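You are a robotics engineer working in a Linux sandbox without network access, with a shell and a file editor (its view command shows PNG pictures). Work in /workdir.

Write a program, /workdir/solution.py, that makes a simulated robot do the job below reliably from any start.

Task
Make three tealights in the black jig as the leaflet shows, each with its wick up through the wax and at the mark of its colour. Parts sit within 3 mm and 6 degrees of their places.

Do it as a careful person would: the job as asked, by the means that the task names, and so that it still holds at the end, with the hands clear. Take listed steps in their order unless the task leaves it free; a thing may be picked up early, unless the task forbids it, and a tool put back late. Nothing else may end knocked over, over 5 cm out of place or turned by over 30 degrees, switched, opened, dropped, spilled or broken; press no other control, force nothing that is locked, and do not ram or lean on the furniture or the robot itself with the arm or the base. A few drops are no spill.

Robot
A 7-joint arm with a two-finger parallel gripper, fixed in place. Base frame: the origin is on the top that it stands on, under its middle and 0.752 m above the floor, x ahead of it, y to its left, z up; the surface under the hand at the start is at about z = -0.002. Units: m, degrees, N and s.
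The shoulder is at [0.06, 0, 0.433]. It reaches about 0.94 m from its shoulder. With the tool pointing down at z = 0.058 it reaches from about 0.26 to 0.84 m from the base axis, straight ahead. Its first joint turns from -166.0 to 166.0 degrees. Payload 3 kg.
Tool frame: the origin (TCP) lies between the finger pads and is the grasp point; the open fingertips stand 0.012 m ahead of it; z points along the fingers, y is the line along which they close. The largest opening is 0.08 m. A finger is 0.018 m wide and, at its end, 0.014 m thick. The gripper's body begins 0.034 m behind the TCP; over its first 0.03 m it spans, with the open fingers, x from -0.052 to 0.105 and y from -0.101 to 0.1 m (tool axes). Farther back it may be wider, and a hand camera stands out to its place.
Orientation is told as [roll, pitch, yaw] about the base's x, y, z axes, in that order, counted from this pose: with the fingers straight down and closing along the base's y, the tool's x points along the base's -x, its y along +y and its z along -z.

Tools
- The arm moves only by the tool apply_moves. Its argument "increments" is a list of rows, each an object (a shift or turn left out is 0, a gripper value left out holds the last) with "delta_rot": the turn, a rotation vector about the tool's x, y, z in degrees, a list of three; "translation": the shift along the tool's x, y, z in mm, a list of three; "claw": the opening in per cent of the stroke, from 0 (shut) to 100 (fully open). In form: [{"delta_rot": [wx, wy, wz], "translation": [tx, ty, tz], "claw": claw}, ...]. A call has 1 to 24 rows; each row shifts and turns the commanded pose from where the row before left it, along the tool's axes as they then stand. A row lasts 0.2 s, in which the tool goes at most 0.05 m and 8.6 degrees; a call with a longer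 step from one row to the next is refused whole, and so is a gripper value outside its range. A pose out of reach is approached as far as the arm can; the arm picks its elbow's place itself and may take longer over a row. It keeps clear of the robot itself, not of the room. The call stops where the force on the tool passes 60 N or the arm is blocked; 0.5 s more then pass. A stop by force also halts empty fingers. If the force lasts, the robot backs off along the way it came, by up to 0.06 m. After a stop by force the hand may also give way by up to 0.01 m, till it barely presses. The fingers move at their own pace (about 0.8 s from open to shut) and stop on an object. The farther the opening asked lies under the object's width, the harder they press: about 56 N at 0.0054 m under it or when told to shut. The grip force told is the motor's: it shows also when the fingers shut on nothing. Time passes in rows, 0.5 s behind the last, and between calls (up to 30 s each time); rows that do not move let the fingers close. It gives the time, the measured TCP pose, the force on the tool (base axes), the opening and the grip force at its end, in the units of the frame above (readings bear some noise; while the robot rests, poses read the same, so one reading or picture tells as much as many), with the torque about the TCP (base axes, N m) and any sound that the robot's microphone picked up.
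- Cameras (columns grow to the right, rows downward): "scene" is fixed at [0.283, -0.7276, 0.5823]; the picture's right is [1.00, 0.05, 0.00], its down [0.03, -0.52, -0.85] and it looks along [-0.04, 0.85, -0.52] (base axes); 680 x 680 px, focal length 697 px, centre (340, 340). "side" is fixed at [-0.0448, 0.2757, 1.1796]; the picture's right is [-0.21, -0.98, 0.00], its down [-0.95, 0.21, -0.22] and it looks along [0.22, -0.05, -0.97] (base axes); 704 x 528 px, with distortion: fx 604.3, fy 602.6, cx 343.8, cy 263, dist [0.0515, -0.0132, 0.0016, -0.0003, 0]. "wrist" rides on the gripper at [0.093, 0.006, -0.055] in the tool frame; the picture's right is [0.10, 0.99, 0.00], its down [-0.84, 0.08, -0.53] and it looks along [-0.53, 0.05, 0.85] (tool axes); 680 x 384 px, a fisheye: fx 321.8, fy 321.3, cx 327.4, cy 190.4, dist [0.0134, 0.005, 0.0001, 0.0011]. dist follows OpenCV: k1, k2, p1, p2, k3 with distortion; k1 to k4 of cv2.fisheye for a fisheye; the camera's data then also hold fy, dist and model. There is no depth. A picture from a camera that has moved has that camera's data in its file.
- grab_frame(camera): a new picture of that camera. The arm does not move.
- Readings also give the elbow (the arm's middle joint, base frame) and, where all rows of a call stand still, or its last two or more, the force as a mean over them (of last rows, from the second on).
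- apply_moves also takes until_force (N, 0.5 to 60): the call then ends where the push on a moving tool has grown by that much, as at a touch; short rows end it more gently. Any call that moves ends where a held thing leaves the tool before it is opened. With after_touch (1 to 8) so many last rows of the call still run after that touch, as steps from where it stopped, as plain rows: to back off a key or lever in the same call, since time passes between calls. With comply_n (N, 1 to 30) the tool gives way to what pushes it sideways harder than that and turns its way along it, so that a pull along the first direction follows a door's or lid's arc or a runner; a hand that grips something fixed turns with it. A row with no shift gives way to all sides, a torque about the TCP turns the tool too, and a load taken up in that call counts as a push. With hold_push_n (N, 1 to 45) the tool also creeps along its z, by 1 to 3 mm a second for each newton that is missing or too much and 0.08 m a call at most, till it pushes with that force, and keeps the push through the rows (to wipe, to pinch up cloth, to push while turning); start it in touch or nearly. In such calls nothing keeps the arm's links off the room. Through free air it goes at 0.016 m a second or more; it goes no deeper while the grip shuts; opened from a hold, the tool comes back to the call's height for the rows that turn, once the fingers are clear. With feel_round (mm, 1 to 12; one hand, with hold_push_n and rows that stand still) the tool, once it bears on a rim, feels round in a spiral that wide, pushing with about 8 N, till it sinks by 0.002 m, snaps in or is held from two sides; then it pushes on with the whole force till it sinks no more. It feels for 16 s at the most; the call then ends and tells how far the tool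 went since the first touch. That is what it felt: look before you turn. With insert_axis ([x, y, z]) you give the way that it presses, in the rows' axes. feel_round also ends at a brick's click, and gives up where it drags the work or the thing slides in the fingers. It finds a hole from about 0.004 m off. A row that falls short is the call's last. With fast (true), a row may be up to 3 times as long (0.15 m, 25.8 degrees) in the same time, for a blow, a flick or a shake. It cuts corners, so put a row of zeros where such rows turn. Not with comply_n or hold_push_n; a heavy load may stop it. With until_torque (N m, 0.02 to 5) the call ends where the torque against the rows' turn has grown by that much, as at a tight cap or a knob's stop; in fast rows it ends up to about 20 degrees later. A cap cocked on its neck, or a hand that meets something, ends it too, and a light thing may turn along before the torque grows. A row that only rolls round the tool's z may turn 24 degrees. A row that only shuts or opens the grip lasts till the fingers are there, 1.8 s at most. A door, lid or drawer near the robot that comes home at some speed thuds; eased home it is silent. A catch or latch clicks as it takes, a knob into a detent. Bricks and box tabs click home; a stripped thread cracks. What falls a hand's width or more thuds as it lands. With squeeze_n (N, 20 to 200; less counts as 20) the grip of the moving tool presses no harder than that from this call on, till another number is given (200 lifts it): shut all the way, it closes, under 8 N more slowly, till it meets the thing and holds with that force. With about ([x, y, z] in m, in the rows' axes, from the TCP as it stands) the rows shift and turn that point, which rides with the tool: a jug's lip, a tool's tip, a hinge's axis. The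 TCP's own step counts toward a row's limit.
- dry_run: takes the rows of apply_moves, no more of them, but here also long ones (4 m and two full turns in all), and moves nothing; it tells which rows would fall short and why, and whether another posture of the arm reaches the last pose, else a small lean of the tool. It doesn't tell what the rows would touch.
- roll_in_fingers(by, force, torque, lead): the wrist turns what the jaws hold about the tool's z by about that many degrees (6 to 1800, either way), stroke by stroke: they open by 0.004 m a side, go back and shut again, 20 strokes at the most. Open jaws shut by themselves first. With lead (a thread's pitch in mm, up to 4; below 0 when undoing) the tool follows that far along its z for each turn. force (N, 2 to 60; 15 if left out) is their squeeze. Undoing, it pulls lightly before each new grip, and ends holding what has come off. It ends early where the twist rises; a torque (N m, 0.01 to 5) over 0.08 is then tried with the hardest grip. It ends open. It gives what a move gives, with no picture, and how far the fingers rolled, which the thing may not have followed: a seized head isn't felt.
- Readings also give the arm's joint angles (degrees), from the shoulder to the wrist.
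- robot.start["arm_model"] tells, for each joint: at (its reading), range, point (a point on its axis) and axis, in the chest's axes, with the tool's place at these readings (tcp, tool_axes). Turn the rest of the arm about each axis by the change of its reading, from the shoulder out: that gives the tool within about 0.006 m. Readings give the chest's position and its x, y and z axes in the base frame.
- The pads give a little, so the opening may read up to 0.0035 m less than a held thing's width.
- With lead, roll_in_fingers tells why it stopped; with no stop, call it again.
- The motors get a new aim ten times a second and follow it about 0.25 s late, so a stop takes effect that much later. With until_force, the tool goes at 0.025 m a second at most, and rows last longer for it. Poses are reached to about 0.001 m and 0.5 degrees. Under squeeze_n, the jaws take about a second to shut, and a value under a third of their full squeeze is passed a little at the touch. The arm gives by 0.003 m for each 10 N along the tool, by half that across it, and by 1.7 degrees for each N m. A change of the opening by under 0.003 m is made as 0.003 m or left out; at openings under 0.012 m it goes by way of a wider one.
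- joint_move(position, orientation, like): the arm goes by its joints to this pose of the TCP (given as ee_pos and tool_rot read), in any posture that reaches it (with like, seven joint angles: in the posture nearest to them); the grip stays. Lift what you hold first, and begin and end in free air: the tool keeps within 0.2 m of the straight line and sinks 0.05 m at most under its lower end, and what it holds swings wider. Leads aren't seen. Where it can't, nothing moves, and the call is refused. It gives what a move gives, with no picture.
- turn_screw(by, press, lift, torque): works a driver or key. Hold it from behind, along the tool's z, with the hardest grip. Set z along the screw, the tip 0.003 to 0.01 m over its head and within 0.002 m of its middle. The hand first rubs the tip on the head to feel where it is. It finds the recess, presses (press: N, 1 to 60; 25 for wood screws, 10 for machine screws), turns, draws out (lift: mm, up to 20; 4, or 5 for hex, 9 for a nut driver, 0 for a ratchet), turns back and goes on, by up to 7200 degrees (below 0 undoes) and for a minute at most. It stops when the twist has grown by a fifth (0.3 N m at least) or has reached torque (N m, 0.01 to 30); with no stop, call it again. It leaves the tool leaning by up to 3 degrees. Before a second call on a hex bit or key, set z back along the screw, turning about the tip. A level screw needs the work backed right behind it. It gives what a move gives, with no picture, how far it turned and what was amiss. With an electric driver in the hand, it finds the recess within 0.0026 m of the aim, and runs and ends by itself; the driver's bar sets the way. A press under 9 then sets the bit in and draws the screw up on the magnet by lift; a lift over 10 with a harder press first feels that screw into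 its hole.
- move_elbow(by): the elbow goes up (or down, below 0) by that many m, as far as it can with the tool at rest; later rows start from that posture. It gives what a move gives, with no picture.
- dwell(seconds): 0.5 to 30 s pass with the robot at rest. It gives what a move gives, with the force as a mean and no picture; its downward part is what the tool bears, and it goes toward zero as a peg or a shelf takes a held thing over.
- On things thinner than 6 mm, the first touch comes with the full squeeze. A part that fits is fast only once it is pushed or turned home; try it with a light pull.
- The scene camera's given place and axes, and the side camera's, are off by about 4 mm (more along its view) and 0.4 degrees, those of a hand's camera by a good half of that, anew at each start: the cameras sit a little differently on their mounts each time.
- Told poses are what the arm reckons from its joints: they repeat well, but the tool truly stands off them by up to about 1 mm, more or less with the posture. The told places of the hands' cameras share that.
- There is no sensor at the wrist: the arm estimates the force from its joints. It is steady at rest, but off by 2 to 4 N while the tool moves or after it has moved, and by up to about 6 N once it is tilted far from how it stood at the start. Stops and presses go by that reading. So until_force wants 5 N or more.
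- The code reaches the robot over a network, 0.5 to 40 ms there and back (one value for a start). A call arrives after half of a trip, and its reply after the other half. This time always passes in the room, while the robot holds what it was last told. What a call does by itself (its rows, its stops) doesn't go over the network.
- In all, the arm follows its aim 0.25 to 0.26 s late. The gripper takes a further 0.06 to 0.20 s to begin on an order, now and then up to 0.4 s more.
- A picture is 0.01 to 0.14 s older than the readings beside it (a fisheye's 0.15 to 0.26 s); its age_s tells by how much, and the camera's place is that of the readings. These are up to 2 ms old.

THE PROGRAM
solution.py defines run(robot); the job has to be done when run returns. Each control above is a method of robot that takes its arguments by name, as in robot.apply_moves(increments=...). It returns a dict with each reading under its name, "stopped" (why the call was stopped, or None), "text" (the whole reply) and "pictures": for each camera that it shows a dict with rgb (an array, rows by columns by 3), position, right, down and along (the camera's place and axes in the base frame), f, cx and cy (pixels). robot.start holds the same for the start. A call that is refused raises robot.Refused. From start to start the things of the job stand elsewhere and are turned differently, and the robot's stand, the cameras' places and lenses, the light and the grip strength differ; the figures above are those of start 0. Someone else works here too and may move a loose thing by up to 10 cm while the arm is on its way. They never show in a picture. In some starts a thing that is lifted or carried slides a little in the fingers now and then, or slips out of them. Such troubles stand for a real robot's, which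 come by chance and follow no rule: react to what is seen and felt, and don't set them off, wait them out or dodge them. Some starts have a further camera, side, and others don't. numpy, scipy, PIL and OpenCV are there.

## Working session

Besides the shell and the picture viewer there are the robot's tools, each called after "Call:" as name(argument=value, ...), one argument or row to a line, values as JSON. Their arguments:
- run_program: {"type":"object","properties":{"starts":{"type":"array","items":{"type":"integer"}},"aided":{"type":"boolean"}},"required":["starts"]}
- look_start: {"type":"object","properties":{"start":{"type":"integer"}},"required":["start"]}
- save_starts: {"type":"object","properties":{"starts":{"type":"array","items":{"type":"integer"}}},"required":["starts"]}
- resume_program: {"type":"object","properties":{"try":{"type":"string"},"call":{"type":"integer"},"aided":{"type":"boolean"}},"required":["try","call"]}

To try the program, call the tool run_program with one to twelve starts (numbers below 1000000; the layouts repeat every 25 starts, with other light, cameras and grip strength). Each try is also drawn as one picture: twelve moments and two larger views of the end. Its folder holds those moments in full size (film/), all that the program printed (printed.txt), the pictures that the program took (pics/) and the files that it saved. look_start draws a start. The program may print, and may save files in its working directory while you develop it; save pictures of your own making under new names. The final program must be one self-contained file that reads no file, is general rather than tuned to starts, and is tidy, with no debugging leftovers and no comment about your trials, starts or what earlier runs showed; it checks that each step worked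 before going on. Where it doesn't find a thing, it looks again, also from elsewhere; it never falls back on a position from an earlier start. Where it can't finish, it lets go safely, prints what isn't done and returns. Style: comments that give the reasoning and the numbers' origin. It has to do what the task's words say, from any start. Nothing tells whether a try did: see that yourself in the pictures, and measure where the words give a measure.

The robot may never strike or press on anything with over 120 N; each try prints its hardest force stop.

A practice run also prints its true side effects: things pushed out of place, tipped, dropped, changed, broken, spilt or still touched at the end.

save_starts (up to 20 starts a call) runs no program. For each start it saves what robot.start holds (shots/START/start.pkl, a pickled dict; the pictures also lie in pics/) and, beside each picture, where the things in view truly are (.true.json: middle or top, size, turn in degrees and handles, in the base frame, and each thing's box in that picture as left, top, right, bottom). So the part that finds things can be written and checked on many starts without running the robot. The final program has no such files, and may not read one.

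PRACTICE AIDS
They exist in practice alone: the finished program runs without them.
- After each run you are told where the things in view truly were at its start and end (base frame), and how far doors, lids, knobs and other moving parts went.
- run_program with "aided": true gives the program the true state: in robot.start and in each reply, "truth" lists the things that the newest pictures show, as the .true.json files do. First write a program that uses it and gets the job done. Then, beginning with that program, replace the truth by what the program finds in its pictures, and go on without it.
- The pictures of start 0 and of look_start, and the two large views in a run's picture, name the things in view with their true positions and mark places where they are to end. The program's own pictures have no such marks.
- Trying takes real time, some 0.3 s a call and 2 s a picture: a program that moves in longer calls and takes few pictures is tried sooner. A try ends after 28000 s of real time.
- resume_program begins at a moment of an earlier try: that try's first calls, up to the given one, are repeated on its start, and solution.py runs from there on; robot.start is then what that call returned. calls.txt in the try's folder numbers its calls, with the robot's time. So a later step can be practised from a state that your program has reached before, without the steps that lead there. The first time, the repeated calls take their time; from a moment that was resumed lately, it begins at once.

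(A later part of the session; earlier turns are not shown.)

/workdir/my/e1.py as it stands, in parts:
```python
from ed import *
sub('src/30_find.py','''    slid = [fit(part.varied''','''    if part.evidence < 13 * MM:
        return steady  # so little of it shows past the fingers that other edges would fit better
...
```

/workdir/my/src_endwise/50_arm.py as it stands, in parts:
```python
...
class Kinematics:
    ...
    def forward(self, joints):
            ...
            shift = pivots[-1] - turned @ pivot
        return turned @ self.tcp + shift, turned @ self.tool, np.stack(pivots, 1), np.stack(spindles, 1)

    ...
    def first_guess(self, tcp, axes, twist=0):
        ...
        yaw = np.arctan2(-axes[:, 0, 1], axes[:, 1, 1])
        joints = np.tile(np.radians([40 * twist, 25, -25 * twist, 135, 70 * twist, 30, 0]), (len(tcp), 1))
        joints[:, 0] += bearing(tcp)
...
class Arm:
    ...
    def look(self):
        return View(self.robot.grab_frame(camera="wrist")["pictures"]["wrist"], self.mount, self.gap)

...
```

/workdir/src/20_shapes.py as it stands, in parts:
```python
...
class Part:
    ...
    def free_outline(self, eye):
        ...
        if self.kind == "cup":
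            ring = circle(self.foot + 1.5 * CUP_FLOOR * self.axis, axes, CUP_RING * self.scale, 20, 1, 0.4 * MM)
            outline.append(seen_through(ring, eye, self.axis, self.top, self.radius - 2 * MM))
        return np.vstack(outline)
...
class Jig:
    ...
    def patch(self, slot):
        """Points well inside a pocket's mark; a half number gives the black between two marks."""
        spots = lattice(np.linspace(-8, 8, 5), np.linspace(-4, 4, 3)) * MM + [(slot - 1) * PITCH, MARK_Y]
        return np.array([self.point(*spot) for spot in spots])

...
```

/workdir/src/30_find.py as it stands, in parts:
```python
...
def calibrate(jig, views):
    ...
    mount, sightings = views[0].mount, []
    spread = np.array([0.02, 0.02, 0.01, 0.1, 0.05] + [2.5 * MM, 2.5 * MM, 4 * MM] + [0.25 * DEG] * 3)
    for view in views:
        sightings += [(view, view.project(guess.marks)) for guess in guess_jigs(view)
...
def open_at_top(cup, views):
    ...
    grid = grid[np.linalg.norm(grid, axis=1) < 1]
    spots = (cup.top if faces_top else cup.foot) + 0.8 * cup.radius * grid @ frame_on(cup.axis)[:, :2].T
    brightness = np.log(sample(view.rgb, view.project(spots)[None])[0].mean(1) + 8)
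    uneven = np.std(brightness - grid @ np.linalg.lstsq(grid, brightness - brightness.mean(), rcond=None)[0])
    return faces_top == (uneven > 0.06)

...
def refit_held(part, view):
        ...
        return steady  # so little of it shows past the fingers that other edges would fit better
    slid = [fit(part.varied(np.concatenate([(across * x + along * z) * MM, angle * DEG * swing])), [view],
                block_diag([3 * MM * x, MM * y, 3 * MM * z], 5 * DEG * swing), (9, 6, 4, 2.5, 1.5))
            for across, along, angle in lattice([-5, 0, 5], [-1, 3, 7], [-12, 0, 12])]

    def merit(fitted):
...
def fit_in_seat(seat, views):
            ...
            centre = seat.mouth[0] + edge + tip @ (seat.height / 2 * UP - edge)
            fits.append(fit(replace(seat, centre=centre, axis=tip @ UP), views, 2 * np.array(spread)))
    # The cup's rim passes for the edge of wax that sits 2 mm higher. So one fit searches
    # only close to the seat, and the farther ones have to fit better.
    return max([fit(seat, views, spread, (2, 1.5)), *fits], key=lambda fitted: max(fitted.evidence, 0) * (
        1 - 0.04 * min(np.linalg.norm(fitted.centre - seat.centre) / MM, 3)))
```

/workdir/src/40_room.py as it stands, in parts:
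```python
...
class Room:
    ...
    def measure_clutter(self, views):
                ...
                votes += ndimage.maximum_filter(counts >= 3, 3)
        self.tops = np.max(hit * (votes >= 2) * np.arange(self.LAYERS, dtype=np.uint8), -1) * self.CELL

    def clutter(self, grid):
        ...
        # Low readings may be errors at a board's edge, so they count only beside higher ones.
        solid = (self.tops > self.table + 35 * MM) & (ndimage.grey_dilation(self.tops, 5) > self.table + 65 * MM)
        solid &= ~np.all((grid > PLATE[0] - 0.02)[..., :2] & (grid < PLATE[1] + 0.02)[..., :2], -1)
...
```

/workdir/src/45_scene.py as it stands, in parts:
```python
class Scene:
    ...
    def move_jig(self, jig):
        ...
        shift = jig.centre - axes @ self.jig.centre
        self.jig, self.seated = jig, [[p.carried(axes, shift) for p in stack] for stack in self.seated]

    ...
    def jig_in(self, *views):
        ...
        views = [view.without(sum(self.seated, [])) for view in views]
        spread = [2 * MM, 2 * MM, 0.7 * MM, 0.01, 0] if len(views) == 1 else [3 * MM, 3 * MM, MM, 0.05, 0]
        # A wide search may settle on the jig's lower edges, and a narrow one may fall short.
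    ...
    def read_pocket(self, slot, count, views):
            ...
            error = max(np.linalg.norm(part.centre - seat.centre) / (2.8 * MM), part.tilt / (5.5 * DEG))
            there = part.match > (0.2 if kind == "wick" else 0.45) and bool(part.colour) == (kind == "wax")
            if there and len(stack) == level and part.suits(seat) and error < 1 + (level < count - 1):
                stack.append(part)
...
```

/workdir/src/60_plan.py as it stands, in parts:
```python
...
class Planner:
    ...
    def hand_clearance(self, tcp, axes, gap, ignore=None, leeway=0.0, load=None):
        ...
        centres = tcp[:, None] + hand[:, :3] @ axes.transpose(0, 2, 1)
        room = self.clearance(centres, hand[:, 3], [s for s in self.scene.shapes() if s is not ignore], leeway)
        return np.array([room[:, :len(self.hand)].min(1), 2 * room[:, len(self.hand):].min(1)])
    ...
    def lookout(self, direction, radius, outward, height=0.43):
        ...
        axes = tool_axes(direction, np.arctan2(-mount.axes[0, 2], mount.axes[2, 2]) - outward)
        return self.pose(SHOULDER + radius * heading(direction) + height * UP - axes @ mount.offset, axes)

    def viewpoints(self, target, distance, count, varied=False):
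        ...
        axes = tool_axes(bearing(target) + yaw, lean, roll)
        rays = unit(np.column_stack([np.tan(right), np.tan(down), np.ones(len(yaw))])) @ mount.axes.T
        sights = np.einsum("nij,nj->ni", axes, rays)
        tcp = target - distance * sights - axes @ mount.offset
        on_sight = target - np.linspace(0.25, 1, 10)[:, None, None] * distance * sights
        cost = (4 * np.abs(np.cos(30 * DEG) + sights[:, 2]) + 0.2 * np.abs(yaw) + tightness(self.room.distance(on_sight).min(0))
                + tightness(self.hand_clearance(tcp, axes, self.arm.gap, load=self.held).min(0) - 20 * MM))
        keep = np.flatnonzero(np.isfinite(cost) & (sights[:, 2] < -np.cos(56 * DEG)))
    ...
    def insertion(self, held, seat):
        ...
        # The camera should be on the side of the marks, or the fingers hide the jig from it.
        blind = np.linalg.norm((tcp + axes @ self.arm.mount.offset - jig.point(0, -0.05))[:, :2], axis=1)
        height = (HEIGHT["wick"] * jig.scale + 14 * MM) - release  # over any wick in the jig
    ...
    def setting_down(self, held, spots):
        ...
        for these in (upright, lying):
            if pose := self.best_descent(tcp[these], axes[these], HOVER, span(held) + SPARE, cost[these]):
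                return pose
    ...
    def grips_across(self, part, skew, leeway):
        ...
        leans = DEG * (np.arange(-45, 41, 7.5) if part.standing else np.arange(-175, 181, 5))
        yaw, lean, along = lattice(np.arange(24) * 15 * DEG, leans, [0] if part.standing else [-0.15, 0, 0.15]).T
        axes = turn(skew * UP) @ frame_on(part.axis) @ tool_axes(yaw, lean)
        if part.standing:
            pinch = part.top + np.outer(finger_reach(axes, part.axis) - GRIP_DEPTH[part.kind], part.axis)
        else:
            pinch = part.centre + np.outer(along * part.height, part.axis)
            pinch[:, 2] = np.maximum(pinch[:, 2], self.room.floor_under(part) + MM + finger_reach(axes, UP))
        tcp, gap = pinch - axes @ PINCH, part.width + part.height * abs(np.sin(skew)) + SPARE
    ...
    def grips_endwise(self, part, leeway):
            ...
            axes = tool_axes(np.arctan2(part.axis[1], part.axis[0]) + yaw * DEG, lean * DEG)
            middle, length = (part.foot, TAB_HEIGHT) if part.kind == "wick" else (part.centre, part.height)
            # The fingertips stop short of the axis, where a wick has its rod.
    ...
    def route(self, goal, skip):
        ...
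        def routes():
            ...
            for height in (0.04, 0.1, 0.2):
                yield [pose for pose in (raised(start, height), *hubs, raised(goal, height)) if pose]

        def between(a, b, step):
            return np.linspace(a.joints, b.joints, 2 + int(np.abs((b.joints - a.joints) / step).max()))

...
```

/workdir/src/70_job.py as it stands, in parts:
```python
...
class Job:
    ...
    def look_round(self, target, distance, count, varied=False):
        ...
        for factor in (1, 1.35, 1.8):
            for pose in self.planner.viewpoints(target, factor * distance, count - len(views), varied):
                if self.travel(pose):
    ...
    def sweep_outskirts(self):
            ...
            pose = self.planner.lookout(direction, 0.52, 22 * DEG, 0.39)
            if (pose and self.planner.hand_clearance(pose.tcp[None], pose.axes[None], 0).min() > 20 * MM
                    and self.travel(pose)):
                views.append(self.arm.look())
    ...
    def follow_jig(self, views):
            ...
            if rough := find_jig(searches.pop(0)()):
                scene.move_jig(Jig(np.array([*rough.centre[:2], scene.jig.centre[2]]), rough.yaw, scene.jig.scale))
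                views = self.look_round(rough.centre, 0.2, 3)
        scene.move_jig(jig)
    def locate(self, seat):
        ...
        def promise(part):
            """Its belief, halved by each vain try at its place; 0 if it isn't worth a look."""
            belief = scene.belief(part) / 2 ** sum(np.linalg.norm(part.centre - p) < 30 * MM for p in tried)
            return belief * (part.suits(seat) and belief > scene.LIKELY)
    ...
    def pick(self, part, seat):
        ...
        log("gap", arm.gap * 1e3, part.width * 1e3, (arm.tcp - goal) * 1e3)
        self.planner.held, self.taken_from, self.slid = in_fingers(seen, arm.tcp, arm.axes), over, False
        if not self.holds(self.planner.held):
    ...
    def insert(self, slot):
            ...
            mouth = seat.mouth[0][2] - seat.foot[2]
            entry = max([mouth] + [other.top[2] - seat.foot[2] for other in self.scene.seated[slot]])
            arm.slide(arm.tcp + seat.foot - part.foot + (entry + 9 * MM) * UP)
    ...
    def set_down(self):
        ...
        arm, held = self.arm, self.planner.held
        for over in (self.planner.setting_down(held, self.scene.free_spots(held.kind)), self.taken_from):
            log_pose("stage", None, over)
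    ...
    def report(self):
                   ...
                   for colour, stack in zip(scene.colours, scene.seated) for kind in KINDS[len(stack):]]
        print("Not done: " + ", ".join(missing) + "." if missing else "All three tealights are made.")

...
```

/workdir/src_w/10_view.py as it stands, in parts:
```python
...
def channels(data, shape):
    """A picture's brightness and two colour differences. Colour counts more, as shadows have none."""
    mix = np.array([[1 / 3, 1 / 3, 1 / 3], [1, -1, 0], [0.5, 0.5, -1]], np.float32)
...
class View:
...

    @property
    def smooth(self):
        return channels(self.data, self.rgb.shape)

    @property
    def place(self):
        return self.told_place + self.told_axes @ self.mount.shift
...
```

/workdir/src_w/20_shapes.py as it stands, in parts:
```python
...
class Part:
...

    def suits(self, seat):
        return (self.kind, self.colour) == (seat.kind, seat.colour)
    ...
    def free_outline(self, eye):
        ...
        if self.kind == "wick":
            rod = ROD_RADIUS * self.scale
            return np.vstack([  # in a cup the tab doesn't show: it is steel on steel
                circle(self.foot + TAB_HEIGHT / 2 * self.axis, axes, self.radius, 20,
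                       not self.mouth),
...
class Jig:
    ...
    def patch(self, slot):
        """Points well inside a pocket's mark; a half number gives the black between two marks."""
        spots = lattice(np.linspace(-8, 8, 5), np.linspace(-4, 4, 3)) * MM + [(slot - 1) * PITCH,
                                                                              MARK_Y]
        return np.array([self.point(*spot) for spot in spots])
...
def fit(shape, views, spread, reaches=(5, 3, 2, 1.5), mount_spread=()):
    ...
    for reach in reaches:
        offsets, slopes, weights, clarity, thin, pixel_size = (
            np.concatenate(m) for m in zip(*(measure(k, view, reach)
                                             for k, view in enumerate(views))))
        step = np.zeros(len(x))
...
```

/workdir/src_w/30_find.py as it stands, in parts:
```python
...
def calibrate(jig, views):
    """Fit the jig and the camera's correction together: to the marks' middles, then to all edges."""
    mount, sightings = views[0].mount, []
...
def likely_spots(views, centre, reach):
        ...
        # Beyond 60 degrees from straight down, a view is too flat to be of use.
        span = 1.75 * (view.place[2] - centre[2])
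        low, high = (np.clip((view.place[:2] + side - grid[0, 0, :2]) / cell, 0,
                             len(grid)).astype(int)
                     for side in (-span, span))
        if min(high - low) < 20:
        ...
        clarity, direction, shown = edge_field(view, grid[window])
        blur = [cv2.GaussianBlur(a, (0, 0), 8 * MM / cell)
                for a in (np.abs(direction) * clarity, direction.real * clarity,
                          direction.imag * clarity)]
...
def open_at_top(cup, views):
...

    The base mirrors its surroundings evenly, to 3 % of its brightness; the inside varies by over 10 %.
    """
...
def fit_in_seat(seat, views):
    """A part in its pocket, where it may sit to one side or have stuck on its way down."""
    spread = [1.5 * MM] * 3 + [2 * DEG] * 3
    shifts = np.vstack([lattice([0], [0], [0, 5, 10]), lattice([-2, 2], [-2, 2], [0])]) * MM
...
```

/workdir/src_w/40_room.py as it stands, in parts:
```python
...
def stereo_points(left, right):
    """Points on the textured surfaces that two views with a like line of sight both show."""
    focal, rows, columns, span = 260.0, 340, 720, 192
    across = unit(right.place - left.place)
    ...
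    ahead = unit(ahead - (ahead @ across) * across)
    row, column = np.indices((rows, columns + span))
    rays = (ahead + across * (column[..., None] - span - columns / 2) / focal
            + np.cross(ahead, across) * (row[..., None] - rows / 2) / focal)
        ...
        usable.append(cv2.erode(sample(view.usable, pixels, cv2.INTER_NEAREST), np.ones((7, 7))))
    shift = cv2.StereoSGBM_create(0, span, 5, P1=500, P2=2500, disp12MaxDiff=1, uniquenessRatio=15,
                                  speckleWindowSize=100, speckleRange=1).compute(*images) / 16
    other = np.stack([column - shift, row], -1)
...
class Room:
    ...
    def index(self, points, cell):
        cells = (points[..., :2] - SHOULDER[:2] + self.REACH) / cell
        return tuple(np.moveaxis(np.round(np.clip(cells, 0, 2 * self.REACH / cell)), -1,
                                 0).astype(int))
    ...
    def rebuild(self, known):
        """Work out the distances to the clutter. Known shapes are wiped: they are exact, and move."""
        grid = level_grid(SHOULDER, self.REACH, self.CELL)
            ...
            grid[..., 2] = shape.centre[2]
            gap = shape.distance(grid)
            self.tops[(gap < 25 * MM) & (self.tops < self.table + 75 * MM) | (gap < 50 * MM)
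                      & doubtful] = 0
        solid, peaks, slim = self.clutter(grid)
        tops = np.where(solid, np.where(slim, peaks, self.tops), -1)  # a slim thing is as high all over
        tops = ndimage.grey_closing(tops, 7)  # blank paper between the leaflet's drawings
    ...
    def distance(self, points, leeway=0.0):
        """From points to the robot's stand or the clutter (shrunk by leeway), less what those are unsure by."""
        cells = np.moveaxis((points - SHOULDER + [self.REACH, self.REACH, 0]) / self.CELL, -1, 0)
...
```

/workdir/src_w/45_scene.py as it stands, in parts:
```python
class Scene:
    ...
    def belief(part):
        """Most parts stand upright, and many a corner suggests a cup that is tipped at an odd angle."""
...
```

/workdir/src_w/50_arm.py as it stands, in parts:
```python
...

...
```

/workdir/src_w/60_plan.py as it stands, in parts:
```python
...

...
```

```bash
cd /workdir && rm -rf src_bak_ctx && cp -r src src_bak_ctx && cat > my/tidy.py <<'E'
import sys; sys.path.insert(0,'my')
from ed import *
def S(f,*pairs):
    for a,b in pairs: sub('src/'+f,a,b)
S('10_view.py',
('''"""A picture's brightness and two colour differences. Colour counts more, as shadows have none."""''',
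 '''"""Brightness and two colour differences. Colour counts more, as shadows have none."""'''))
S('20_shapes.py',
('''            rod = ROD_RADIUS * self.scale
''','''            rod, tab = ROD_RADIUS * self.scale, self.foot + TAB_HEIGHT / 2 * self.axis
'''),
('circle(self.foot + TAB_HEIGHT / 2 * self.axis, axes,','circle(tab, axes,'),
('''            ring = circle(self.foot + 1.5 * CUP_FLOOR * self.axis, axes, CUP_RING * self.scale, 20, 1, 0.4 * MM)
''','''            floor = self.foot + 1.5 * CUP_FLOOR * self.axis
            ring = circle(floor, axes, CUP_RING * self.scale, 20, half=0.4 * MM)
'''),
('''np.linspace(-4, 4, 3)) * MM + [(slot - 1) * PITCH, MARK_Y]
        return np.array([self.point(*spot) for spot in spots])''','''np.linspace(-4, 4, 3)) * MM
        return np.array([self.point(x + (slot - 1) * PITCH, y + MARK_Y) for x, y in spots])'''),
('''        offsets, slopes, weights, clarity, thin, pixel_size = (
            np.concatenate(m) for m in zip(*(measure(k, view, reach) for k, view in enumerate(views))))
''','''        measured = [measure(k, view, reach) for k, view in enumerate(views)]
        offsets, slopes, weights, clarity, thin, pixel_size = map(np.concatenate, zip(*measured))
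'''))
S('30_find.py',
('''"""Fit the jig and the camera's correction together: to the marks' middles, then to all edges."""''',
 '''"""Fit the jig and the camera's correction together: to the marks, then to all edges."""'''),
('''    spread = np.array([0.02, 0.02, 0.01, 0.1, 0.05] + [2.5 * MM, 2.5 * MM, 4 * MM] + [0.25 * DEG] * 3)
''','''    camera_error = [2.5 * MM, 2.5 * MM, 4 * MM] + [0.25 * DEG] * 3  # as the robot's data give it
    spread = np.array([0.02, 0.02, 0.01, 0.1, 0.05] + camera_error)
'''),
('''        span = 1.75 * (view.place[2] - centre[2])
        low, high = (np.clip((view.place[:2] + side - grid[0, 0, :2]) / cell, 0, len(grid)).astype(int)
                     for side in (-span, span))
''','''        corners = view.place[:2] + 1.75 * (view.place[2] - centre[2]) * np.array([[-1], [1]])
        low, high = np.clip((corners - grid[0, 0, :2]) / cell, 0, len(grid)).astype(int)
'''),
('''        blur = [cv2.GaussianBlur(a, (0, 0), 8 * MM / cell)
                for a in (np.abs(direction) * clarity, direction.real * clarity, direction.imag * clarity)]''',
'''        blur = [cv2.GaussianBlur(layer * clarity, (0, 0), 8 * MM / cell)
                for layer in (np.abs(direction), direction.real, direction.imag)]'''),
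('''The base mirrors its surroundings evenly, to 3 % of its brightness; the inside varies by over 10 %.''',
 '''The base is evenly bright, to within 3 %; the inside varies by over 10 %.'''),
('''    spots = (cup.top if faces_top else cup.foot) + 0.8 * cup.radius * grid @ frame_on(cup.axis)[:, :2].T
''','''    end = cup.top if faces_top else cup.foot
    spots = end + 0.8 * cup.radius * grid @ frame_on(cup.axis)[:, :2].T
'''),
('''    uneven = np.std(brightness - grid @ np.linalg.lstsq(grid, brightness - brightness.mean(), rcond=None)[0])
    return faces_top == (uneven > 0.06)''','''    slope = np.linalg.lstsq(grid, brightness - brightness.mean(), rcond=None)[0]
    return faces_top == (np.std(brightness - grid @ slope) > 0.06)'''),
('''    slid = [fit(part.varied(np.concatenate([(across * x + along * z) * MM, angle * DEG * swing])), [view],
                block_diag([3 * MM * x, MM * y, 3 * MM * z], 5 * DEG * swing), (9, 6, 4, 2.5, 1.5))
            for across, along, angle in lattice([-5, 0, 5], [-1, 3, 7], [-12, 0, 12])]
''','''    slides = [np.concatenate([(across * x + along * z) * MM, angle * DEG * swing])
              for across, along, angle in lattice([-5, 0, 5], [-1, 3, 7], [-12, 0, 12])]
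    spread = block_diag([3 * MM * x, MM * y, 3 * MM * z], 5 * DEG * swing)
    slid = [fit(part.varied(slide), [view], spread, (9, 6, 4, 2.5, 1.5)) for slide in slides]
'''),
('''            fits.append(fit(replace(seat, centre=centre, axis=tip @ UP), views, 2 * np.array(spread)))
''','''            fits.append(fit(replace(seat, centre=centre, axis=tip @ UP), views, 2 * spread))
'''),
('spread = [1.5 * MM] * 3 + [2 * DEG] * 3','spread = np.repeat([1.5 * MM, 2 * DEG], 3)'),
('''    return max([fit(seat, views, spread, (2, 1.5)), *fits], key=lambda fitted: max(fitted.evidence, 0) * (
''','''    fits.insert(0, fit(seat, views, spread, (2, 1.5)))
    return max(fits, key=lambda fitted: max(fitted.evidence, 0) * (
'''))
S('40_room.py',
('''        cells = (points[..., :2] - SHOULDER[:2] + self.REACH) / cell
        return tuple(np.moveaxis(np.round(np.clip(cells, 0, 2 * self.REACH / cell)), -1, 0).astype(int))''',
'''        cells = np.clip(points[..., :2] - SHOULDER[:2] + self.REACH, 0, 2 * self.REACH) / cell
        return tuple(np.moveaxis(np.round(cells), -1, 0).astype(int))'''),
('''        self.tops = np.max(hit * (votes >= 2) * np.arange(self.LAYERS, dtype=np.uint8), -1) * self.CELL''',
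'''        hit &= votes >= 2
        self.tops = np.max(hit * np.arange(self.LAYERS, dtype=np.uint8), -1) * self.CELL'''),
('''        solid = (self.tops > self.table + 35 * MM) & (ndimage.grey_dilation(self.tops, 5) > self.table + 65 * MM)''',
'''        heights = self.tops - self.table
        solid = (heights > 35 * MM) & (ndimage.grey_dilation(heights, 5) > 65 * MM)'''),
('''"""Work out the distances to the clutter. Known shapes are wiped: they are exact, and move."""''',
 '''"""Work out the distances to the clutter. Known shapes are wiped from it, as they move."""'''),
('''            gap = shape.distance(grid)
            self.tops[(gap < 25 * MM) & (self.tops < self.table + 75 * MM) | (gap < 50 * MM) & doubtful] = 0''',
'''            gap, low = shape.distance(grid), self.tops < self.table + 75 * MM
            self.tops[(gap < 25 * MM) & low | (gap < 50 * MM) & doubtful] = 0'''),
('''-1)  # a slim thing is as high all over''','''-1)  # slim things count as posts'''),
('''"""From points to the robot's stand or the clutter (shrunk by leeway), less what those are unsure by."""''',
 '''"""From points to the robot's stand or the clutter (shrunk by leeway), less a margin."""'''),
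('focal, rows, columns, span = 260.0','focal, rows, columns, search = 260.0'),
('np.indices((rows, columns + span))','np.indices((rows, columns + search))'),
('- span - columns / 2','- search - columns / 2'),
('''    shift = cv2.StereoSGBM_create(0, span, 5, P1=500, P2=2500, disp12MaxDiff=1, uniquenessRatio=15,
                                  speckleWindowSize=100, speckleRange=1).compute(*images) / 16''',
'''    matcher = cv2.StereoSGBM_create(0, search, 5, P1=500, P2=2500, disp12MaxDiff=1,
                                    uniquenessRatio=15, speckleWindowSize=100, speckleRange=1)
    shift = matcher.compute(*images) / 16'''))
S('45_scene.py',
('''        self.jig, self.seated = jig, [[p.carried(axes, shift) for p in stack] for stack in self.seated]''',
'''        self.seated = [[part.carried(axes, shift) for part in stack] for stack in self.seated]
        self.jig = jig'''),
('''"""Most parts stand upright, and many a corner suggests a cup that is tipped at an odd angle."""''',
 '''"""Most parts stand upright, and many a corner suggests a cup tipped at an odd angle."""'''),
('''            if rests and bool(part.colour) == (part.kind == "wax") and self.belief(part) > self.LIKELY:''',
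 '''            if rests and part.colour_fits and self.belief(part) > self.LIKELY:'''),
('''        spread = [2 * MM, 2 * MM, 0.7 * MM, 0.01, 0] if len(views) == 1 else [3 * MM, 3 * MM, MM, 0.05, 0]''',
'''        spread = ([2 * MM, 2 * MM, 0.7 * MM, 0.01, 0] if len(views) == 1
                  else [3 * MM, 3 * MM, MM, 0.05, 0])'''),
('''"""Note which of that many parts sit right in a pocket. Gives one that has to come out, if any."""''',
 '''"""Note which of that many parts sit right in a pocket. Gives one that doesn't, if any."""'''),
('''            there = part.match > (0.2 if kind == "wick" else 0.45) and bool(part.colour) == (kind == "wax")
            if there and len(stack) == level and part.suits(seat) and error < 1 + (level < count - 1):''',
'''            allowed = 2 if level < count - 1 else 1
            there = part.match > (0.2 if kind == "wick" else 0.45) and part.colour_fits
            if there and len(stack) == level and part.suits(seat) and error < allowed:'''),
('''"""Places to stand a part on: bare table, or for a wick the jig, which leaves room under the hand."""''',
 '''"""Places to stand a part on: bare table, or for a wick the jig, as a pedestal."""'''))
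S('20_shapes.py',('''    def suits(self, seat):''','''    @property
    def colour_fits(self):
        """Wax is coloured, and nothing else is."""
        return bool(self.colour) == (self.kind == "wax")

    def suits(self, seat):'''))
S('50_arm.py',
('''        return turned @ self.tcp + shift, turned @ self.tool, np.stack(pivots, 1), np.stack(spindles, 1)''',
'''        return (turned @ self.tcp + shift, turned @ self.tool,
                np.stack(pivots, 1), np.stack(spindles, 1))'''),
('''        joints = np.tile(np.radians([40 * twist, 25, -25 * twist, 135, 70 * twist, 30, 0]), (len(tcp), 1))''',
'''        posture = np.radians([40 * twist, 25, -25 * twist, 135, 70 * twist, 30, 0])
        joints = np.tile(posture, (len(tcp), 1))'''),
('''        middle = (self.low[6] + self.high[6]) / 2
        joints[:, 6] = middle + np.angle(np.exp(1j * (bearing(tcp) - yaw - 50 * DEG * twist - middle)))''',
'''        middle, roll = (self.low[6] + self.high[6]) / 2, bearing(tcp) - yaw - 50 * DEG * twist
        joints[:, 6] = middle + np.angle(np.exp(1j * (roll - middle)))'''),
('''        self.tcp = np.array(reply["ee_pos"])
        self.axes = Rotation.from_euler("xyz", reply["tool_rot"], degrees=True).as_matrix() @ TOOL_DOWN''',
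'''        rotation = Rotation.from_euler("xyz", reply["tool_rot"], degrees=True)
        self.tcp, self.axes = np.array(reply["ee_pos"]), rotation.as_matrix() @ TOOL_DOWN'''),
('''        return View(self.robot.grab_frame(camera="wrist")["pictures"]["wrist"], self.mount, self.gap)''',
'''        reply = self.robot.grab_frame(camera="wrist")
        return View(reply["pictures"]["wrist"], self.mount, self.gap)'''),
('''            return not self.note(self.robot.joint_move(
                position=tcp.tolist(), orientation=angles.tolist(), like=np.degrees(joints).tolist()))
        except self.robot.Refused:
            return False
''','''            reply = self.robot.joint_move(position=tcp.tolist(), orientation=angles.tolist(),
                                          like=np.degrees(joints).tolist())
        except self.robot.Refused:
            return False
        return not self.note(reply)
'''))
S('60_plan.py',
('''        room = self.clearance(centres, hand[:, 3], [s for s in self.scene.shapes() if s is not ignore], leeway)''',
'''        shapes = [shape for shape in self.scene.shapes() if shape is not ignore]
        room = self.clearance(centres, hand[:, 3], shapes, leeway)'''),
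('''        centres = [wrist + along * back + across * side for along, across in
                   ((0, 0), (0, 0.06), (0, -0.06), (0.08, 0.05), (0.08, -0.05), (0.16, 0), (0.24, 0))]''',
'''        places = (0, 0), (0, 0.06), (0, -0.06), (0.08, 0.05), (0.08, -0.05), (0.16, 0), (0.24, 0)
        centres = [wrist + along * back + across * side for along, across in places]'''),
('''        return sum(1.5 * (np.abs(joints - pose.joints).max(1) < 25 * DEG)
                   + 1.0 * alike(axes, pose.axes, 25 * DEG) * (np.linalg.norm(tcp - pose.tcp, axis=1) < 30 * MM)
                   for pose in self.refused)''',
'''        cost = np.zeros(len(tcp))
        for pose in self.refused:
            near = np.linalg.norm(tcp - pose.tcp, axis=1) < 30 * MM
            cost += near & alike(axes, pose.axes, 25 * DEG)
            cost += 1.5 * (np.abs(joints - pose.joints).max(1) < 25 * DEG)
        return cost'''),
('''        return self.pose(SHOULDER + radius * heading(direction) + height * UP - axes @ mount.offset, axes)''',
'''        eye = SHOULDER + radius * heading(direction) + height * UP
        return self.pose(eye - axes @ mount.offset, axes)'''),
('''"""Poses that look at a point from different sides, or (varied) with the hand turned anew."""''',
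 '''"""Poses that look at a point from different sides, or (varied) with the hand turned."""'''),
('''        rays = unit(np.column_stack([np.tan(right), np.tan(down), np.ones(len(yaw))])) @ mount.axes.T
        sights = np.einsum("nij,nj->ni", axes, rays)''',
'''        rays = unit(np.column_stack([np.tan(right), np.tan(down), np.ones(len(yaw))]))
        sights = np.einsum("nij,nj->ni", axes, rays @ mount.axes.T)'''),
('''        cost = (4 * np.abs(np.cos(30 * DEG) + sights[:, 2]) + 0.2 * np.abs(yaw) + tightness(self.room.distance(on_sight).min(0))
                + tightness(self.hand_clearance(tcp, axes, self.arm.gap, load=self.held).min(0) - 20 * MM))''',
'''        room = self.hand_clearance(tcp, axes, self.arm.gap, load=self.held).min(0)
        # Sights 30 degrees off the vertical give heights, and still reach into a cup.
        cost = (4 * np.abs(np.cos(30 * DEG) + sights[:, 2]) + 0.2 * np.abs(yaw)
                + tightness(self.room.distance(on_sight).min(0)) + tightness(room - 20 * MM))'''),
('''"""How far over its seat a part is let go. Wax has to drop: its fingers stop at the cup's rim."""''',
 '''"""How far over its seat a part is let go: fingers round wax stop at the cup's rim."""'''),
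('''        blind = np.linalg.norm((tcp + axes @ self.arm.mount.offset - jig.point(0, -0.05))[:, :2], axis=1)''',
'''        eyes = tcp + axes @ self.arm.mount.offset
        blind = np.linalg.norm((eyes - jig.point(0, -0.05))[:, :2], axis=1)'''),
('''"""The pose over one of the spots to stand a held part there, else to lay it there; or None."""
        which, yaw, lean = lattice(range(len(spots)), np.arange(0, 360, 30), np.arange(-55, 86, 5)).T
        axes = tool_axes(yaw * DEG, lean * DEG)''',
 '''"""The pose over one of the spots to stand a held part there, else to lay it; or None."""
        which, yaw, lean = lattice(range(len(spots)), range(0, 360, 30), range(-55, 86, 5)).T
        spots, axes, gap = spots[which], tool_axes(yaw * DEG, lean * DEG), span(held) + SPARE'''),
('tcp = spots[which.astype(int)] - axes','tcp = spots - axes'),
('spots[which.astype(int), 2]','spots[:, 2]'),
('HOVER, span(held) + SPARE, cost[these])','HOVER, gap, cost[these])'),
('''"""For each lean of the fingers against a part, the best pose over it to close across its axis.''',
 '''"""For each lean of the fingers, the best pose over a part to close across its axis.'''),
('''        yaw, lean, along = lattice(np.arange(24) * 15 * DEG, leans, [0] if part.standing else [-0.15, 0, 0.15]).T''',
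'''        places = [0] if part.standing else [-0.15, 0, 0.15]  # along it, as shares of its length
        yaw, lean, along = lattice(np.arange(24) * 15 * DEG, leans, places).T'''),
('''            pinch = part.top + np.outer(finger_reach(axes, part.axis) - GRIP_DEPTH[part.kind], part.axis)''',
'''            depth = GRIP_DEPTH[part.kind] - finger_reach(axes, part.axis)
            pinch = part.top - np.outer(depth, part.axis)'''),
('''            pinch[:, 2] = np.maximum(pinch[:, 2], self.room.floor_under(part) + MM + finger_reach(axes, UP))''',
'''            lowest = self.room.floor_under(part) + MM + finger_reach(axes, UP)
            pinch[:, 2] = np.maximum(pinch[:, 2], lowest)'''),
('''"""For a lying part with no room at its sides: the pose over it to pinch its two faces, or its tab."""''',
 '''"""For a lying part with no room at its sides: the pose to pinch its faces or its tab."""'''),
('''            middle, length = (part.foot, TAB_HEIGHT) if part.kind == "wick" else (part.centre, part.height)''',
'''            wick = part.kind == "wick"
            middle, length = (part.foot, TAB_HEIGHT) if wick else (part.centre, part.height)'''),
('''        for leeway in (0, Room.CELL, 2 * Room.CELL):
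            for skew in (0, -20, 20, -40, 40) if part.kind == "wick" and not part.standing else (0,):''',
'''        skews = [0, -20, 20, -40, 40] if part.kind == "wick" and not part.standing else [0]
        for leeway in (0, Room.CELL, 2 * Room.CELL):
            for skew in skews:'''),
('''"""The pose over a part from which to take it: for its seat if any will do, else for a spot."""''',
 '''"""The pose from which to take a part: for its seat if any will do, else for a spot."""'''),
('''"""The stops on the way to a pose: direct if that is clear, else rising. Skips the plainest ways."""''',
 '''"""The stops on the way to a pose: direct if clear, else rising. Skips that many ways."""'''),
('''                yield [pose for pose in (raised(start, height), *hubs, raised(goal, height)) if pose]''',
 '''                yield list(filter(None, [raised(start, height), *hubs, raised(goal, height)]))'''),
('''            return np.linspace(a.joints, b.joints, 2 + int(np.abs((b.joints - a.joints) / step).max()))''',
'''            count = 2 + int(np.abs((b.joints - a.joints) / step).max())
            return np.linspace(a.joints, b.joints, count)'''),
('''"""A part in the tool's axes, once the fingers have turned it square and pushed it to their middle."""''',
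 '''"""A part in the tool's axes, once the fingers have turned it square and centred it."""'''))
S('70_job.py',
('''            for pose in self.planner.viewpoints(target, factor * distance, count - len(views), varied):''',
'''            poses = self.planner.viewpoints(target, factor * distance, count - len(views), varied)
            for pose in poses:'''),
('''            if (pose and self.planner.hand_clearance(pose.tcp[None], pose.axes[None], 0).min() > 20 * MM
                    and self.travel(pose)):''',
'''            if not pose:
                continue
            room = self.planner.hand_clearance(pose.tcp[None], pose.axes[None], 0).min()
            if room > 20 * MM and self.travel(pose):'''),
('''            # Turning the hand tells the camera's errors from the jig's; two distances give the scale.''',
 '''            # Turning the hand tells the camera's errors from the jig's; two distances, the scale.'''),
('''reshape(-1, 3):  # all at once takes too much memory''','''reshape(-1, 3):  # in tiles, to save memory'''),
('''                scene.move_jig(Jig(np.array([*rough.centre[:2], scene.jig.centre[2]]), rough.yaw, scene.jig.scale))
''','''                rough.centre[2], rough.scale = scene.jig.centre[2], scene.jig.scale
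                scene.move_jig(rough)
'''),
('''"""A loose part for a seat, freshly measured from close by, or None. Searches the table if need be."""''',
 '''"""A loose part for a seat, measured from close by; None after a search of the table."""'''),
('''            belief = scene.belief(part) / 2 ** sum(np.linalg.norm(part.centre - p) < 30 * MM for p in tried)''',
'''            tries = sum(np.linalg.norm(part.centre - spot) < 30 * MM for spot in tried)
            belief = scene.belief(part) / 2 ** tries'''),
('''"""Take the hand high over the table. Before the jig is found, it hasn't been anywhere else."""''',
 '''"""Take the hand high over the table. Till the jig is found, it is nowhere else."""'''),
('''"""Whether the opening fits a part. The pads give by up to 4 mm, and by 1 to 2 mm on a wick."""''',
 '''"""Whether the opening fits a part. The pads give by up to 4 mm, on a wick by 1 to 2."""'''),
('''        self.planner.held, self.taken_from, self.slid = in_fingers(seen, arm.tcp, arm.axes), over, False''',
'''        self.planner.held = in_fingers(seen, arm.tcp, arm.axes)
        self.taken_from, self.slid = over, False'''),
('''        # One picture is least sure along its line of sight, so after a touch the aim varies that way.''',
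 '''        # A picture is least sure along its line of sight, so after a touch the aim varies that way.'''),
('''            entry = max([mouth] + [other.top[2] - seat.foot[2] for other in self.scene.seated[slot]])''',
 '''            entry = max([mouth] + [other.top[2] - seat.foot[2] for other in scene.seated[slot]])'''),
('''        arm = self.arm
        # A picture''','''        arm, scene = self.arm, self.scene
        # A picture'''),
('''        for over in (self.planner.setting_down(held, self.scene.free_spots(held.kind)), self.taken_from):''',
'''        spots = self.scene.free_spots(held.kind)
        for over in (self.planner.setting_down(held, spots), self.taken_from):'''),
('''        print("Not done: " + ", ".join(missing) + "." if missing else "All three tealights are made.")''',
 '''        print(f"Not done: {', '.join(missing)}." if missing else "All three tealights are made.")'''))
E
python3 my/tidy.py && python3 my/wrap.py && cp src_w/*.py src/ && sh build.sh final && awk 'length>100' solution.py | wc -l
```

```text
## /workdir/src/00_head.py
## /workdir/src/10_view.py
## /workdir/src/20_shapes.py
## /workdir/src/30_find.py
        return np.concatenate([x] + [(view.project(marks) - pixels).ravel()
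                                     for view, pixels in sightings])
    beyond = line(wick.top + 3 * MM * wick.axis, wick.top + 15 * MM * wick.axis, 6,
                  half=wick.width / 2)
## /workdir/src/40_room.py
    a, b, c = (cv2.Scharr(smooth[k], -1, *order) / 32
               for k, *order in ((0, 1, 0), (1, 1, 0), (0, 0, 1)))
    ab, aa, bb, cc = (cv2.blur(np.sum(p * q, -1), (7, 7))
                      for p, q in ((a, b), (a, a), (b, b), (c, c)))
            window = tuple(slice(*ends)
                           for ends in self.index(view.place + [[-0.8], [0.8]], self.FINE))
            np.minimum(above, np.minimum(level, 100)[..., None] ** 2 + (heights[k:] - height) ** 2,
                       out=above)
## /workdir/src/45_scene.py
        same = all(self.colour_at(jig.patch(slot), views) in (name, "")
                   for slot, name in enumerate(self.colours))
            error = max(np.linalg.norm(part.centre - seat.centre) / (2.8 * MM),
                        part.tilt / (5.5 * DEG))
        free = np.min([room.distance(spots + 50 * MM * UP)]
                      + [s.distance(spots) for s in self.shapes()], 0)
## /workdir/src/50_arm.py
            turned = turned @ (np.eye(3) + np.sin(angle) * cross
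                               + (1 - np.cos(angle)) * (cross @ cross))
## /workdir/src/60_plan.py
            room = self.hand_clearance(tcp + share * height * UP, axes, gap, ignore,
                                       (1 - share / 2) * leeway)
            options = [(pose, in_fingers(part, pose.tcp - HOVER * UP, pose.axes))
                       for pose in poses if pose]
                rated = [(pose.cost + after.cost, pose)
                         for pose, held in options if (after := onward(held))]
## /workdir/src/70_job.py
        places = places[room.may_hold_part(places)
                        & (np.linalg.norm(places - SHOULDER, axis=1) < 0.9)
                   for colour, stack in zip(scene.colours, scene.seated)
                   for kind in KINDS[len(stack):]]
0
```

```bash
cd /workdir && cat > my/unused.py <<'E'
import ast,re,builtins
src=open('/workdir/solution.py').read(); T=ast.parse(src)
loads={n.id for n in ast.walk(T) if isinstance(n,ast.Name) and isinstance(n.ctx,ast.Load)}|{n.attr for n in ast.walk(T) if isinstance(n,ast.Attribute) and isinstance(n.ctx,ast.Load)}
G=set(dir(builtins))
for n in ast.walk(T):
    if isinstance(n,(ast.FunctionDef,ast.ClassDef)):
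        G.add(n.name)
        if n.name not in loads and not n.name.startswith('__'): print('unused def',n.name)
    if isinstance(n,ast.alias):
        G.add(n.asname or n.name)
        if (n.asname or n.name) not in loads: print('unused import',n.name)
    if isinstance(n,ast.Attribute) and isinstance(n.ctx,ast.Store) and n.attr not in loads: print('unused attr',n.attr)
for s in T.body:
    if isinstance(s,ast.Assign):
        for t in s.targets:
            for n in ast.walk(t):
                if isinstance(n,ast.Name):
                    G.add(n.id)
                    if n.id not in loads: print('unused const',n.id)
F=[f for s in T.body for f in ([s] if isinstance(s,ast.FunctionDef) else s.body if isinstance(s,ast.ClassDef) else []) if isinstance(f,ast.FunctionDef)]
for f in F:
    st={n.id for n in ast.walk(f) if isinstance(n,ast.Name) and isinstance(n.ctx,ast.Store)}|{a.arg for a in ast.walk(f) if isinstance(a,ast.arg)}
    ld={n.id for n in ast.walk(f) if isinstance(n,ast.Name) and isinstance(n.ctx,ast.Load)}
    for v in st-ld:
        if not v.startswith('_'): print('unused',f.name,v)
    for v in ld-st-G: print('undefined',f.name,v)
E
python3 my/unused.py; sed -i 's/^MESS=0/MESS=0.35/' my/devtail.py; sh build.sh
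```

```text
unused release_height self
undefined work trouble
undefined run trouble
```

Call:
run_program(
  starts=[3,7,9,18,21,22],
  aided=true,
)

```text
start 3: the program ran to its end; ended at 1008 s after 672 calls; force stops 0; side effects: none; picture: runs/035_start3/film.png
truly, at the start (base frame, m): wicking jig middle [0.493, 0.163, 0.01], turned 174.0 degrees; steel candle cup middle [0.309, -0.138, 0.02], turned 7.0 degrees; waxed wick middle [0.586, 0.453, 0.028], turned 113.0 degrees; red wax blank middle [0.621, 0.338, 0.019], turned -137.0 degrees; steel candle cup middle [0.28, -0.014, 0.02], turned -170.0 degrees; waxed wick middle [0.742, 0.287, 0.028], turned 116.0 degrees; yellow wax blank middle [0.68, 0.25, 0.019], turned -108.0 degrees; steel candle cup middle [0.319, -0.07, 0.02], turned 5.0 degrees; waxed wick middle [0.734, 0.245, 0.028], turned -121.0 degrees; green wax blank middle [0.69, 0.503, 0.019], turned 97.0 degrees; wax blank board middle [0.301, -0.091, 0.003], turned -136.0 degrees
truly, at the end (base frame, m): wicking jig middle [0.495, 0.164, 0.01], turned 174.0 degrees; steel candle cup middle [0.494, 0.157, 0.023], turned -45.0 degrees; waxed wick middle [0.427, 0.165, 0.032], turned -17.0 degrees; red wax blank middle [0.561, 0.149, 0.024], turned 52.0 degrees; steel candle cup middle [0.427, 0.164, 0.023], turned -141.0 degrees; waxed wick middle [0.562, 0.149, 0.032], turned 147.0 degrees; yellow wax blank middle [0.493, 0.157, 0.024], turned 103.0 degrees; steel candle cup middle [0.561, 0.149, 0.023], turned -26.0 degrees; waxed wick middle [0.494, 0.158, 0.032], turned -110.0 degrees; green wax blank middle [0.427, 0.164, 0.024], turned -86.0 degrees; wax blank board middle [0.301, -0.091, 0.003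], turned -136.0 degrees
Pocket 1: the wick slipped out of the fingers.
Pocket 1: the wick slipped out of the fingers.
Pocket 2: the wick slipped out of the fingers.
Pocket 3: the wick slipped out of the fingers.
All three tealights are made.

start 7: the program ran to its end; ended at 1017 s after 676 calls; force stops 0; side effects: none; picture: runs/035_start7/film.png
truly, at the start (base frame, m): wicking jig middle [0.303, 0.385, 0.003], turned -168.0 degrees; steel candle cup middle [0.194, 0.683, 0.014], turned -3.0 degrees; waxed wick middle [0.253, 0.625, 0.021], turned 94.0 degrees; red wax blank middle [0.237, 0.083, 0.012], turned 7.0 degrees; steel candle cup middle [0.413, 0.019, 0.014], turned -48.0 degrees; waxed wick middle [0.373, 0.756, 0.021], turned -1.0 degrees; yellow wax blank middle [0.312, 0.74, 0.012], turned -136.0 degrees; steel candle cup middle [0.445, 0.599, 0.014], turned -124.0 degrees; waxed wick middle [0.39, 0.649, 0.021], turned 75.0 degrees; green wax blank middle [0.235, 0.147, 0.012], turned 106.0 degrees; tealight leaflet middle [0.553, -0.034, 0.124], turned -96.0 degrees; yellow t-shirt middle [0.591, 0.388, 0.037], its own corners (two of the hem, then the upper outer ends) [[0.498, 0.439, -0.007], [0.527, 0.418, -0.007], [0.49, 0.358, 0.022], [0.493, 0.371, -0.005]], the middle of its top edge [0.647, 0.361, 0.07], 12% lying open; wax blank board middle [0.299, 0.061, -0.003], turned -93.0 degrees
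truly, at the end (base frame, m): wicking jig middle [0.305, 0.386, 0.003], turned -168.0 degrees; steel candle cup middle [0.243, 0.364, 0.017], turned 55.0 degrees; waxed wick middle [0.306, 0.378, 0.025], turned 96.0 degrees; red wax blank middle [0.37, 0.392, 0.017], turned -23.0 degrees; steel candle cup middle [0.371, 0.392, 0.017], turned -56.0 degrees; waxed wick middle [0.371, 0.392, 0.025], turned 119.0 degrees; yellow wax blank middle [0.306, 0.378, 0.017], turned -156.0 degrees; steel candle cup middle [0.306, 0.378, 0.017], turned -56.0 degrees; waxed wick middle [0.243, 0.364, 0.025], turned -15.0 degrees; green wax blank middle [0.243, 0.365, 0.017], turned 121.0 degrees; wax blank board middle [0.299, 0.061, -0.003], turned -93.0 degrees
Pocket 2: the wick slipped out of the fingers.
Pocket 2: the wax slipped out of the fingers.
All three tealights are made.

start 9: the program ran to its end; ended at 994 s after 652 calls; force stops 0; side effects: none; picture: runs/035_start9/film.png
truly, at the start (base frame, m): wicking jig middle [0.44, 0.138, 0.009], turned 62.0 degrees; steel candle cup middle [0.609, 0.27, 0.019], turned 45.0 degrees; waxed wick middle [0.583, 0.34, 0.017], turned 112.0 degrees; red wax blank middle [0.201, -0.193, 0.017], turned -5.0 degrees; steel candle cup middle [0.312, 0.022, 0.019], turned 93.0 degrees; waxed wick middle [0.686, 0.24, 0.027], turned 138.0 degrees; yellow wax blank middle [0.81, 0.266, 0.017], turned 178.0 degrees; steel candle cup middle [0.357, -0.063, 0.019], turned 86.0 degrees; waxed wick middle [0.738, 0.076, 0.027], turned -76.0 degrees; green wax blank middle [0.612, 0.178, 0.017], turned 0.0 degrees; tealight leaflet middle [0.43, -0.355, 0.128], turned -137.0 degrees; wax blank board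 middle [0.29, -0.119, 0.001], turned -143.0 degrees; yellow t-shirt middle [0.728, -0.106, 0.041], its own corners (two of the hem, then the upper outer ends) [[0.696, -0.005, -0.003], [0.703, -0.04, -0.003], [0.634, -0.059, 0.026], [0.646, -0.051, -0.001]], the middle of its top edge [0.749, -0.165, 0.074], 12% lying open
truly, at the end (base frame, m): wicking jig middle [0.44, 0.138, 0.009], turned 62.0 degrees; steel candle cup middle [0.467, 0.206, 0.024], turned -160.0 degrees; waxed wick middle [0.467, 0.206, 0.034], turned -175.0 degrees; red wax blank middle [0.398, 0.077, 0.025], turned 69.0 degrees; steel candle cup middle [0.432, 0.142, 0.024], turned 86.0 degrees; waxed wick middle [0.432, 0.142, 0.034], turned -139.0 degrees; yellow wax blank middle [0.432, 0.142, 0.025], turned 133.0 degrees; steel candle cup middle [0.398, 0.077, 0.024], turned -49.0 degrees; waxed wick middle [0.398, 0.077, 0.034], turned 81.0 degrees; green wax blank middle [0.467, 0.206, 0.025], turned 0.0 degrees; mould half middle [0.274, 0.341, 0.044], turned 24.0 degrees; wax blank board middle [0.29, -0.119, 0.001], turned -143.0 degrees
Pocket 2: the cup slipped out of the fingers.
Pocket 1: the wick slipped out of the fingers.
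Pocket 1: the wick slipped out of the fingers.
Pocket 3: the wick slipped out of the fingers.
Pocket 2: the wax slipped out of the fingers.
Pocket 3: the wax slipped out of the fingers.
All three tealights are made.

start 18: the program ran to its end; ended at 816 s after 566 calls; force stops 0; side effects: none; picture: runs/035_start18/film.png
truly, at the start (base frame, m): wicking jig middle [0.289, 0.388, 0.009], turned -31.0 degrees; steel candle cup middle [0.328, 0.083, 0.02], turned -48.0 degrees; waxed wick middle [0.126, 0.539, 0.016], turned 153.0 degrees; red wax blank middle [0.226, 0.178, 0.018], turned 161.0 degrees; steel candle cup middle [0.236, 0.598, 0.02], turned 119.0 degrees; waxed wick middle [0.265, 0.636, 0.027], turned 69.0 degrees; yellow wax blank middle [0.282, 0.753, 0.018], turned -31.0 degrees; steel candle cup middle [0.428, 0.566, 0.02], turned -90.0 degrees; waxed wick middle [0.358, 0.586, 0.027], turned -167.0 degrees; green wax blank middle [0.279, -0.042, 0.018], turned 75.0 degrees; cup and wick board middle [0.301, 0.636, 0.002], turned -90.0 degrees
truly, at the end (base frame, m): wicking jig middle [0.289, 0.388, 0.009], turned -31.0 degrees; steel candle cup middle [0.351, 0.36, 0.023], turned -48.0 degrees; waxed wick middle [0.234, 0.429, 0.032], turned 126.0 degrees; red wax blank middle [0.235, 0.429, 0.024], turned -154.0 degrees; steel candle cup middle [0.234, 0.429, 0.023], turned -120.0 degrees; waxed wick middle [0.294, 0.394, 0.032], turned 70.0 degrees; yellow wax blank middle [0.294, 0.394, 0.024], turned 135.0 degrees; steel candle cup middle [0.293, 0.394, 0.023], turned -132.0 degrees; waxed wick middle [0.351, 0.359, 0.032], turned 120.0 degrees; green wax blank middle [0.351, 0.36, 0.024], turned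 87.0 degrees
Pocket 2: the cup slipped out of the fingers.
Pocket 3: the wick slipped out of the fingers.
Pocket 2: the wax slipped out of the fingers.
Pocket 3: the wax slipped out of the fingers.
All three tealights are made.

start 21: the program ran to its end; ended at 982 s after 643 calls; force stops 1, the hardest at 71 N; side effects: none; picture: runs/035_start21/film.png
truly, at the start (base frame, m): wicking jig middle [0.394, 0.358, 0.008], turned -28.0 degrees; steel candle cup middle [0.287, 0.549, 0.017], turned 92.0 degrees; waxed wick middle [0.221, 0.67, -0.001], turned 85.0 degrees; red wax blank middle [0.337, 0.227, 0.016], turned 56.0 degrees; steel candle cup middle [0.288, 0.247, 0.017], turned 20.0 degrees; waxed wick middle [0.365, 0.633, 0.026], turned 56.0 degrees; yellow wax blank middle [0.406, 0.727, 0.016], turned 32.0 degrees; steel candle cup middle [0.46, 0.719, 0.017], turned 155.0 degrees; waxed wick middle [0.446, 0.548, 0.026], turned 161.0 degrees; green wax blank middle [0.403, 0.174, 0.016], turned -141.0 degrees; wax blank board middle [0.317, 0.122, 0.0], turned -101.0 degrees
truly, at the end (base frame, m): wicking jig middle [0.394, 0.358, 0.008], turned -28.0 degrees; steel candle cup middle [0.463, 0.332, 0.023], turned 171.0 degrees; waxed wick middle [0.463, 0.332, 0.032], turned -124.0 degrees; red wax blank middle [0.334, 0.399, 0.024], turned 100.0 degrees; steel candle cup middle [0.334, 0.399, 0.023], turned 110.0 degrees; waxed wick middle [0.398, 0.365, 0.032], turned -79.0 degrees; yellow wax blank middle [0.397, 0.365, 0.024], turned -148.0 degrees; steel candle cup middle [0.398, 0.366, 0.023], turned -39.0 degrees; waxed wick middle [0.333, 0.4, 0.032], turned 160.0 degrees; green wax blank middle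 [0.462, 0.331, 0.024], turned 108.0 degrees; wax blank board middle [0.317, 0.122, 0.0], turned -101.0 degrees; tealight leaflet middle [0.594, 0.071, 0.127], turned -95.0 degrees
Pocket 1: the cup slipped out of the fingers.
Pocket 2: the cup slipped out of the fingers.
Pocket 3: the cup slipped out of the fingers.
Pocket 2: the wick slipped out of the fingers.
All three tealights are made.

start 22: the program ran to its end; ended at 2417 s after 1530 calls; force stops 0; side effects: none; picture: runs/035_start22/film.png
truly, at the start (base frame, m): wicking jig middle [0.344, 0.22, 0.011], turned -147.0 degrees; steel candle cup middle [0.452, 0.362, 0.021], turned 68.0 degrees; waxed wick middle [0.208, 0.458, 0.018], turned -42.0 degrees; red wax blank middle [0.313, 0.372, 0.02], turned 150.0 degrees; steel candle cup middle [0.366, -0.063, 0.021], turned -63.0 degrees; waxed wick middle [0.404, 0.541, 0.029], turned -9.0 degrees; yellow wax blank middle [0.492, 0.575, 0.02], turned -86.0 degrees; steel candle cup middle [0.261, -0.078, 0.021], turned 117.0 degrees; waxed wick middle [0.443, 0.507, 0.029], turned 9.0 degrees; green wax blank middle [0.273, 0.012, 0.02], turned -17.0 degrees; cup and wick board middle [0.394, 0.469, 0.005], turned -91.0 degrees
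truly, at the end (base frame, m): wicking jig middle [0.344, 0.219, 0.011], turned -147.0 degrees; steel candle cup middle [0.293, 0.178, 0.024], turned 37.0 degrees; waxed wick middle [0.293, 0.178, 0.033], turned -110.0 degrees; red wax blank middle [0.218, 0.324, 0.009], turned -80.0 degrees; steel candle cup middle [0.348, 0.213, 0.024], turned 175.0 degrees; waxed wick middle [0.348, 0.214, 0.033], turned 169.0 degrees; yellow wax blank middle [0.348, 0.214, 0.025], turned 180.0 degrees; steel candle cup middle [0.403, 0.249, 0.024], turned -156.0 degrees; waxed wick middle [0.435, 0.285, 0.013], turned -90.0 degrees; green wax blank middle [0.293, 0.178, 0.025], turned 43.0 degrees; yellow t-shirt middle [0.619, 0.217, 0.045], its own corners (two of the hem, then the upper outer ends) [[0.527, 0.27, 0.001], [0.556, 0.248, 0.001], [0.518, 0.189, 0.03], [0.521, 0.202, 0.003]], the middle of its top edge [0.674, 0.189, 0.078], 12% lying open; cup and wick board middle [0.394, 0.47, 0.005], turned -91.0 degrees
Pocket 1: the wick slipped out of the fingers.
Pocket 2: the wick slipped out of the fingers.
Pocket 3: the wick slipped out of the fingers.
Pocket 1: the wax slipped out of the fingers.
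Pocket 1: no wick was found that can be gripped.
Pocket 1: no wick was found that can be gripped.
Pocket 1: no wick was found that can be gripped.
Pocket 1: no wick was found that can be gripped.
Pocket 2: the wax slipped out of the fingers.
Not done: the wick of the red tealight, the wax of the red tealight.
```

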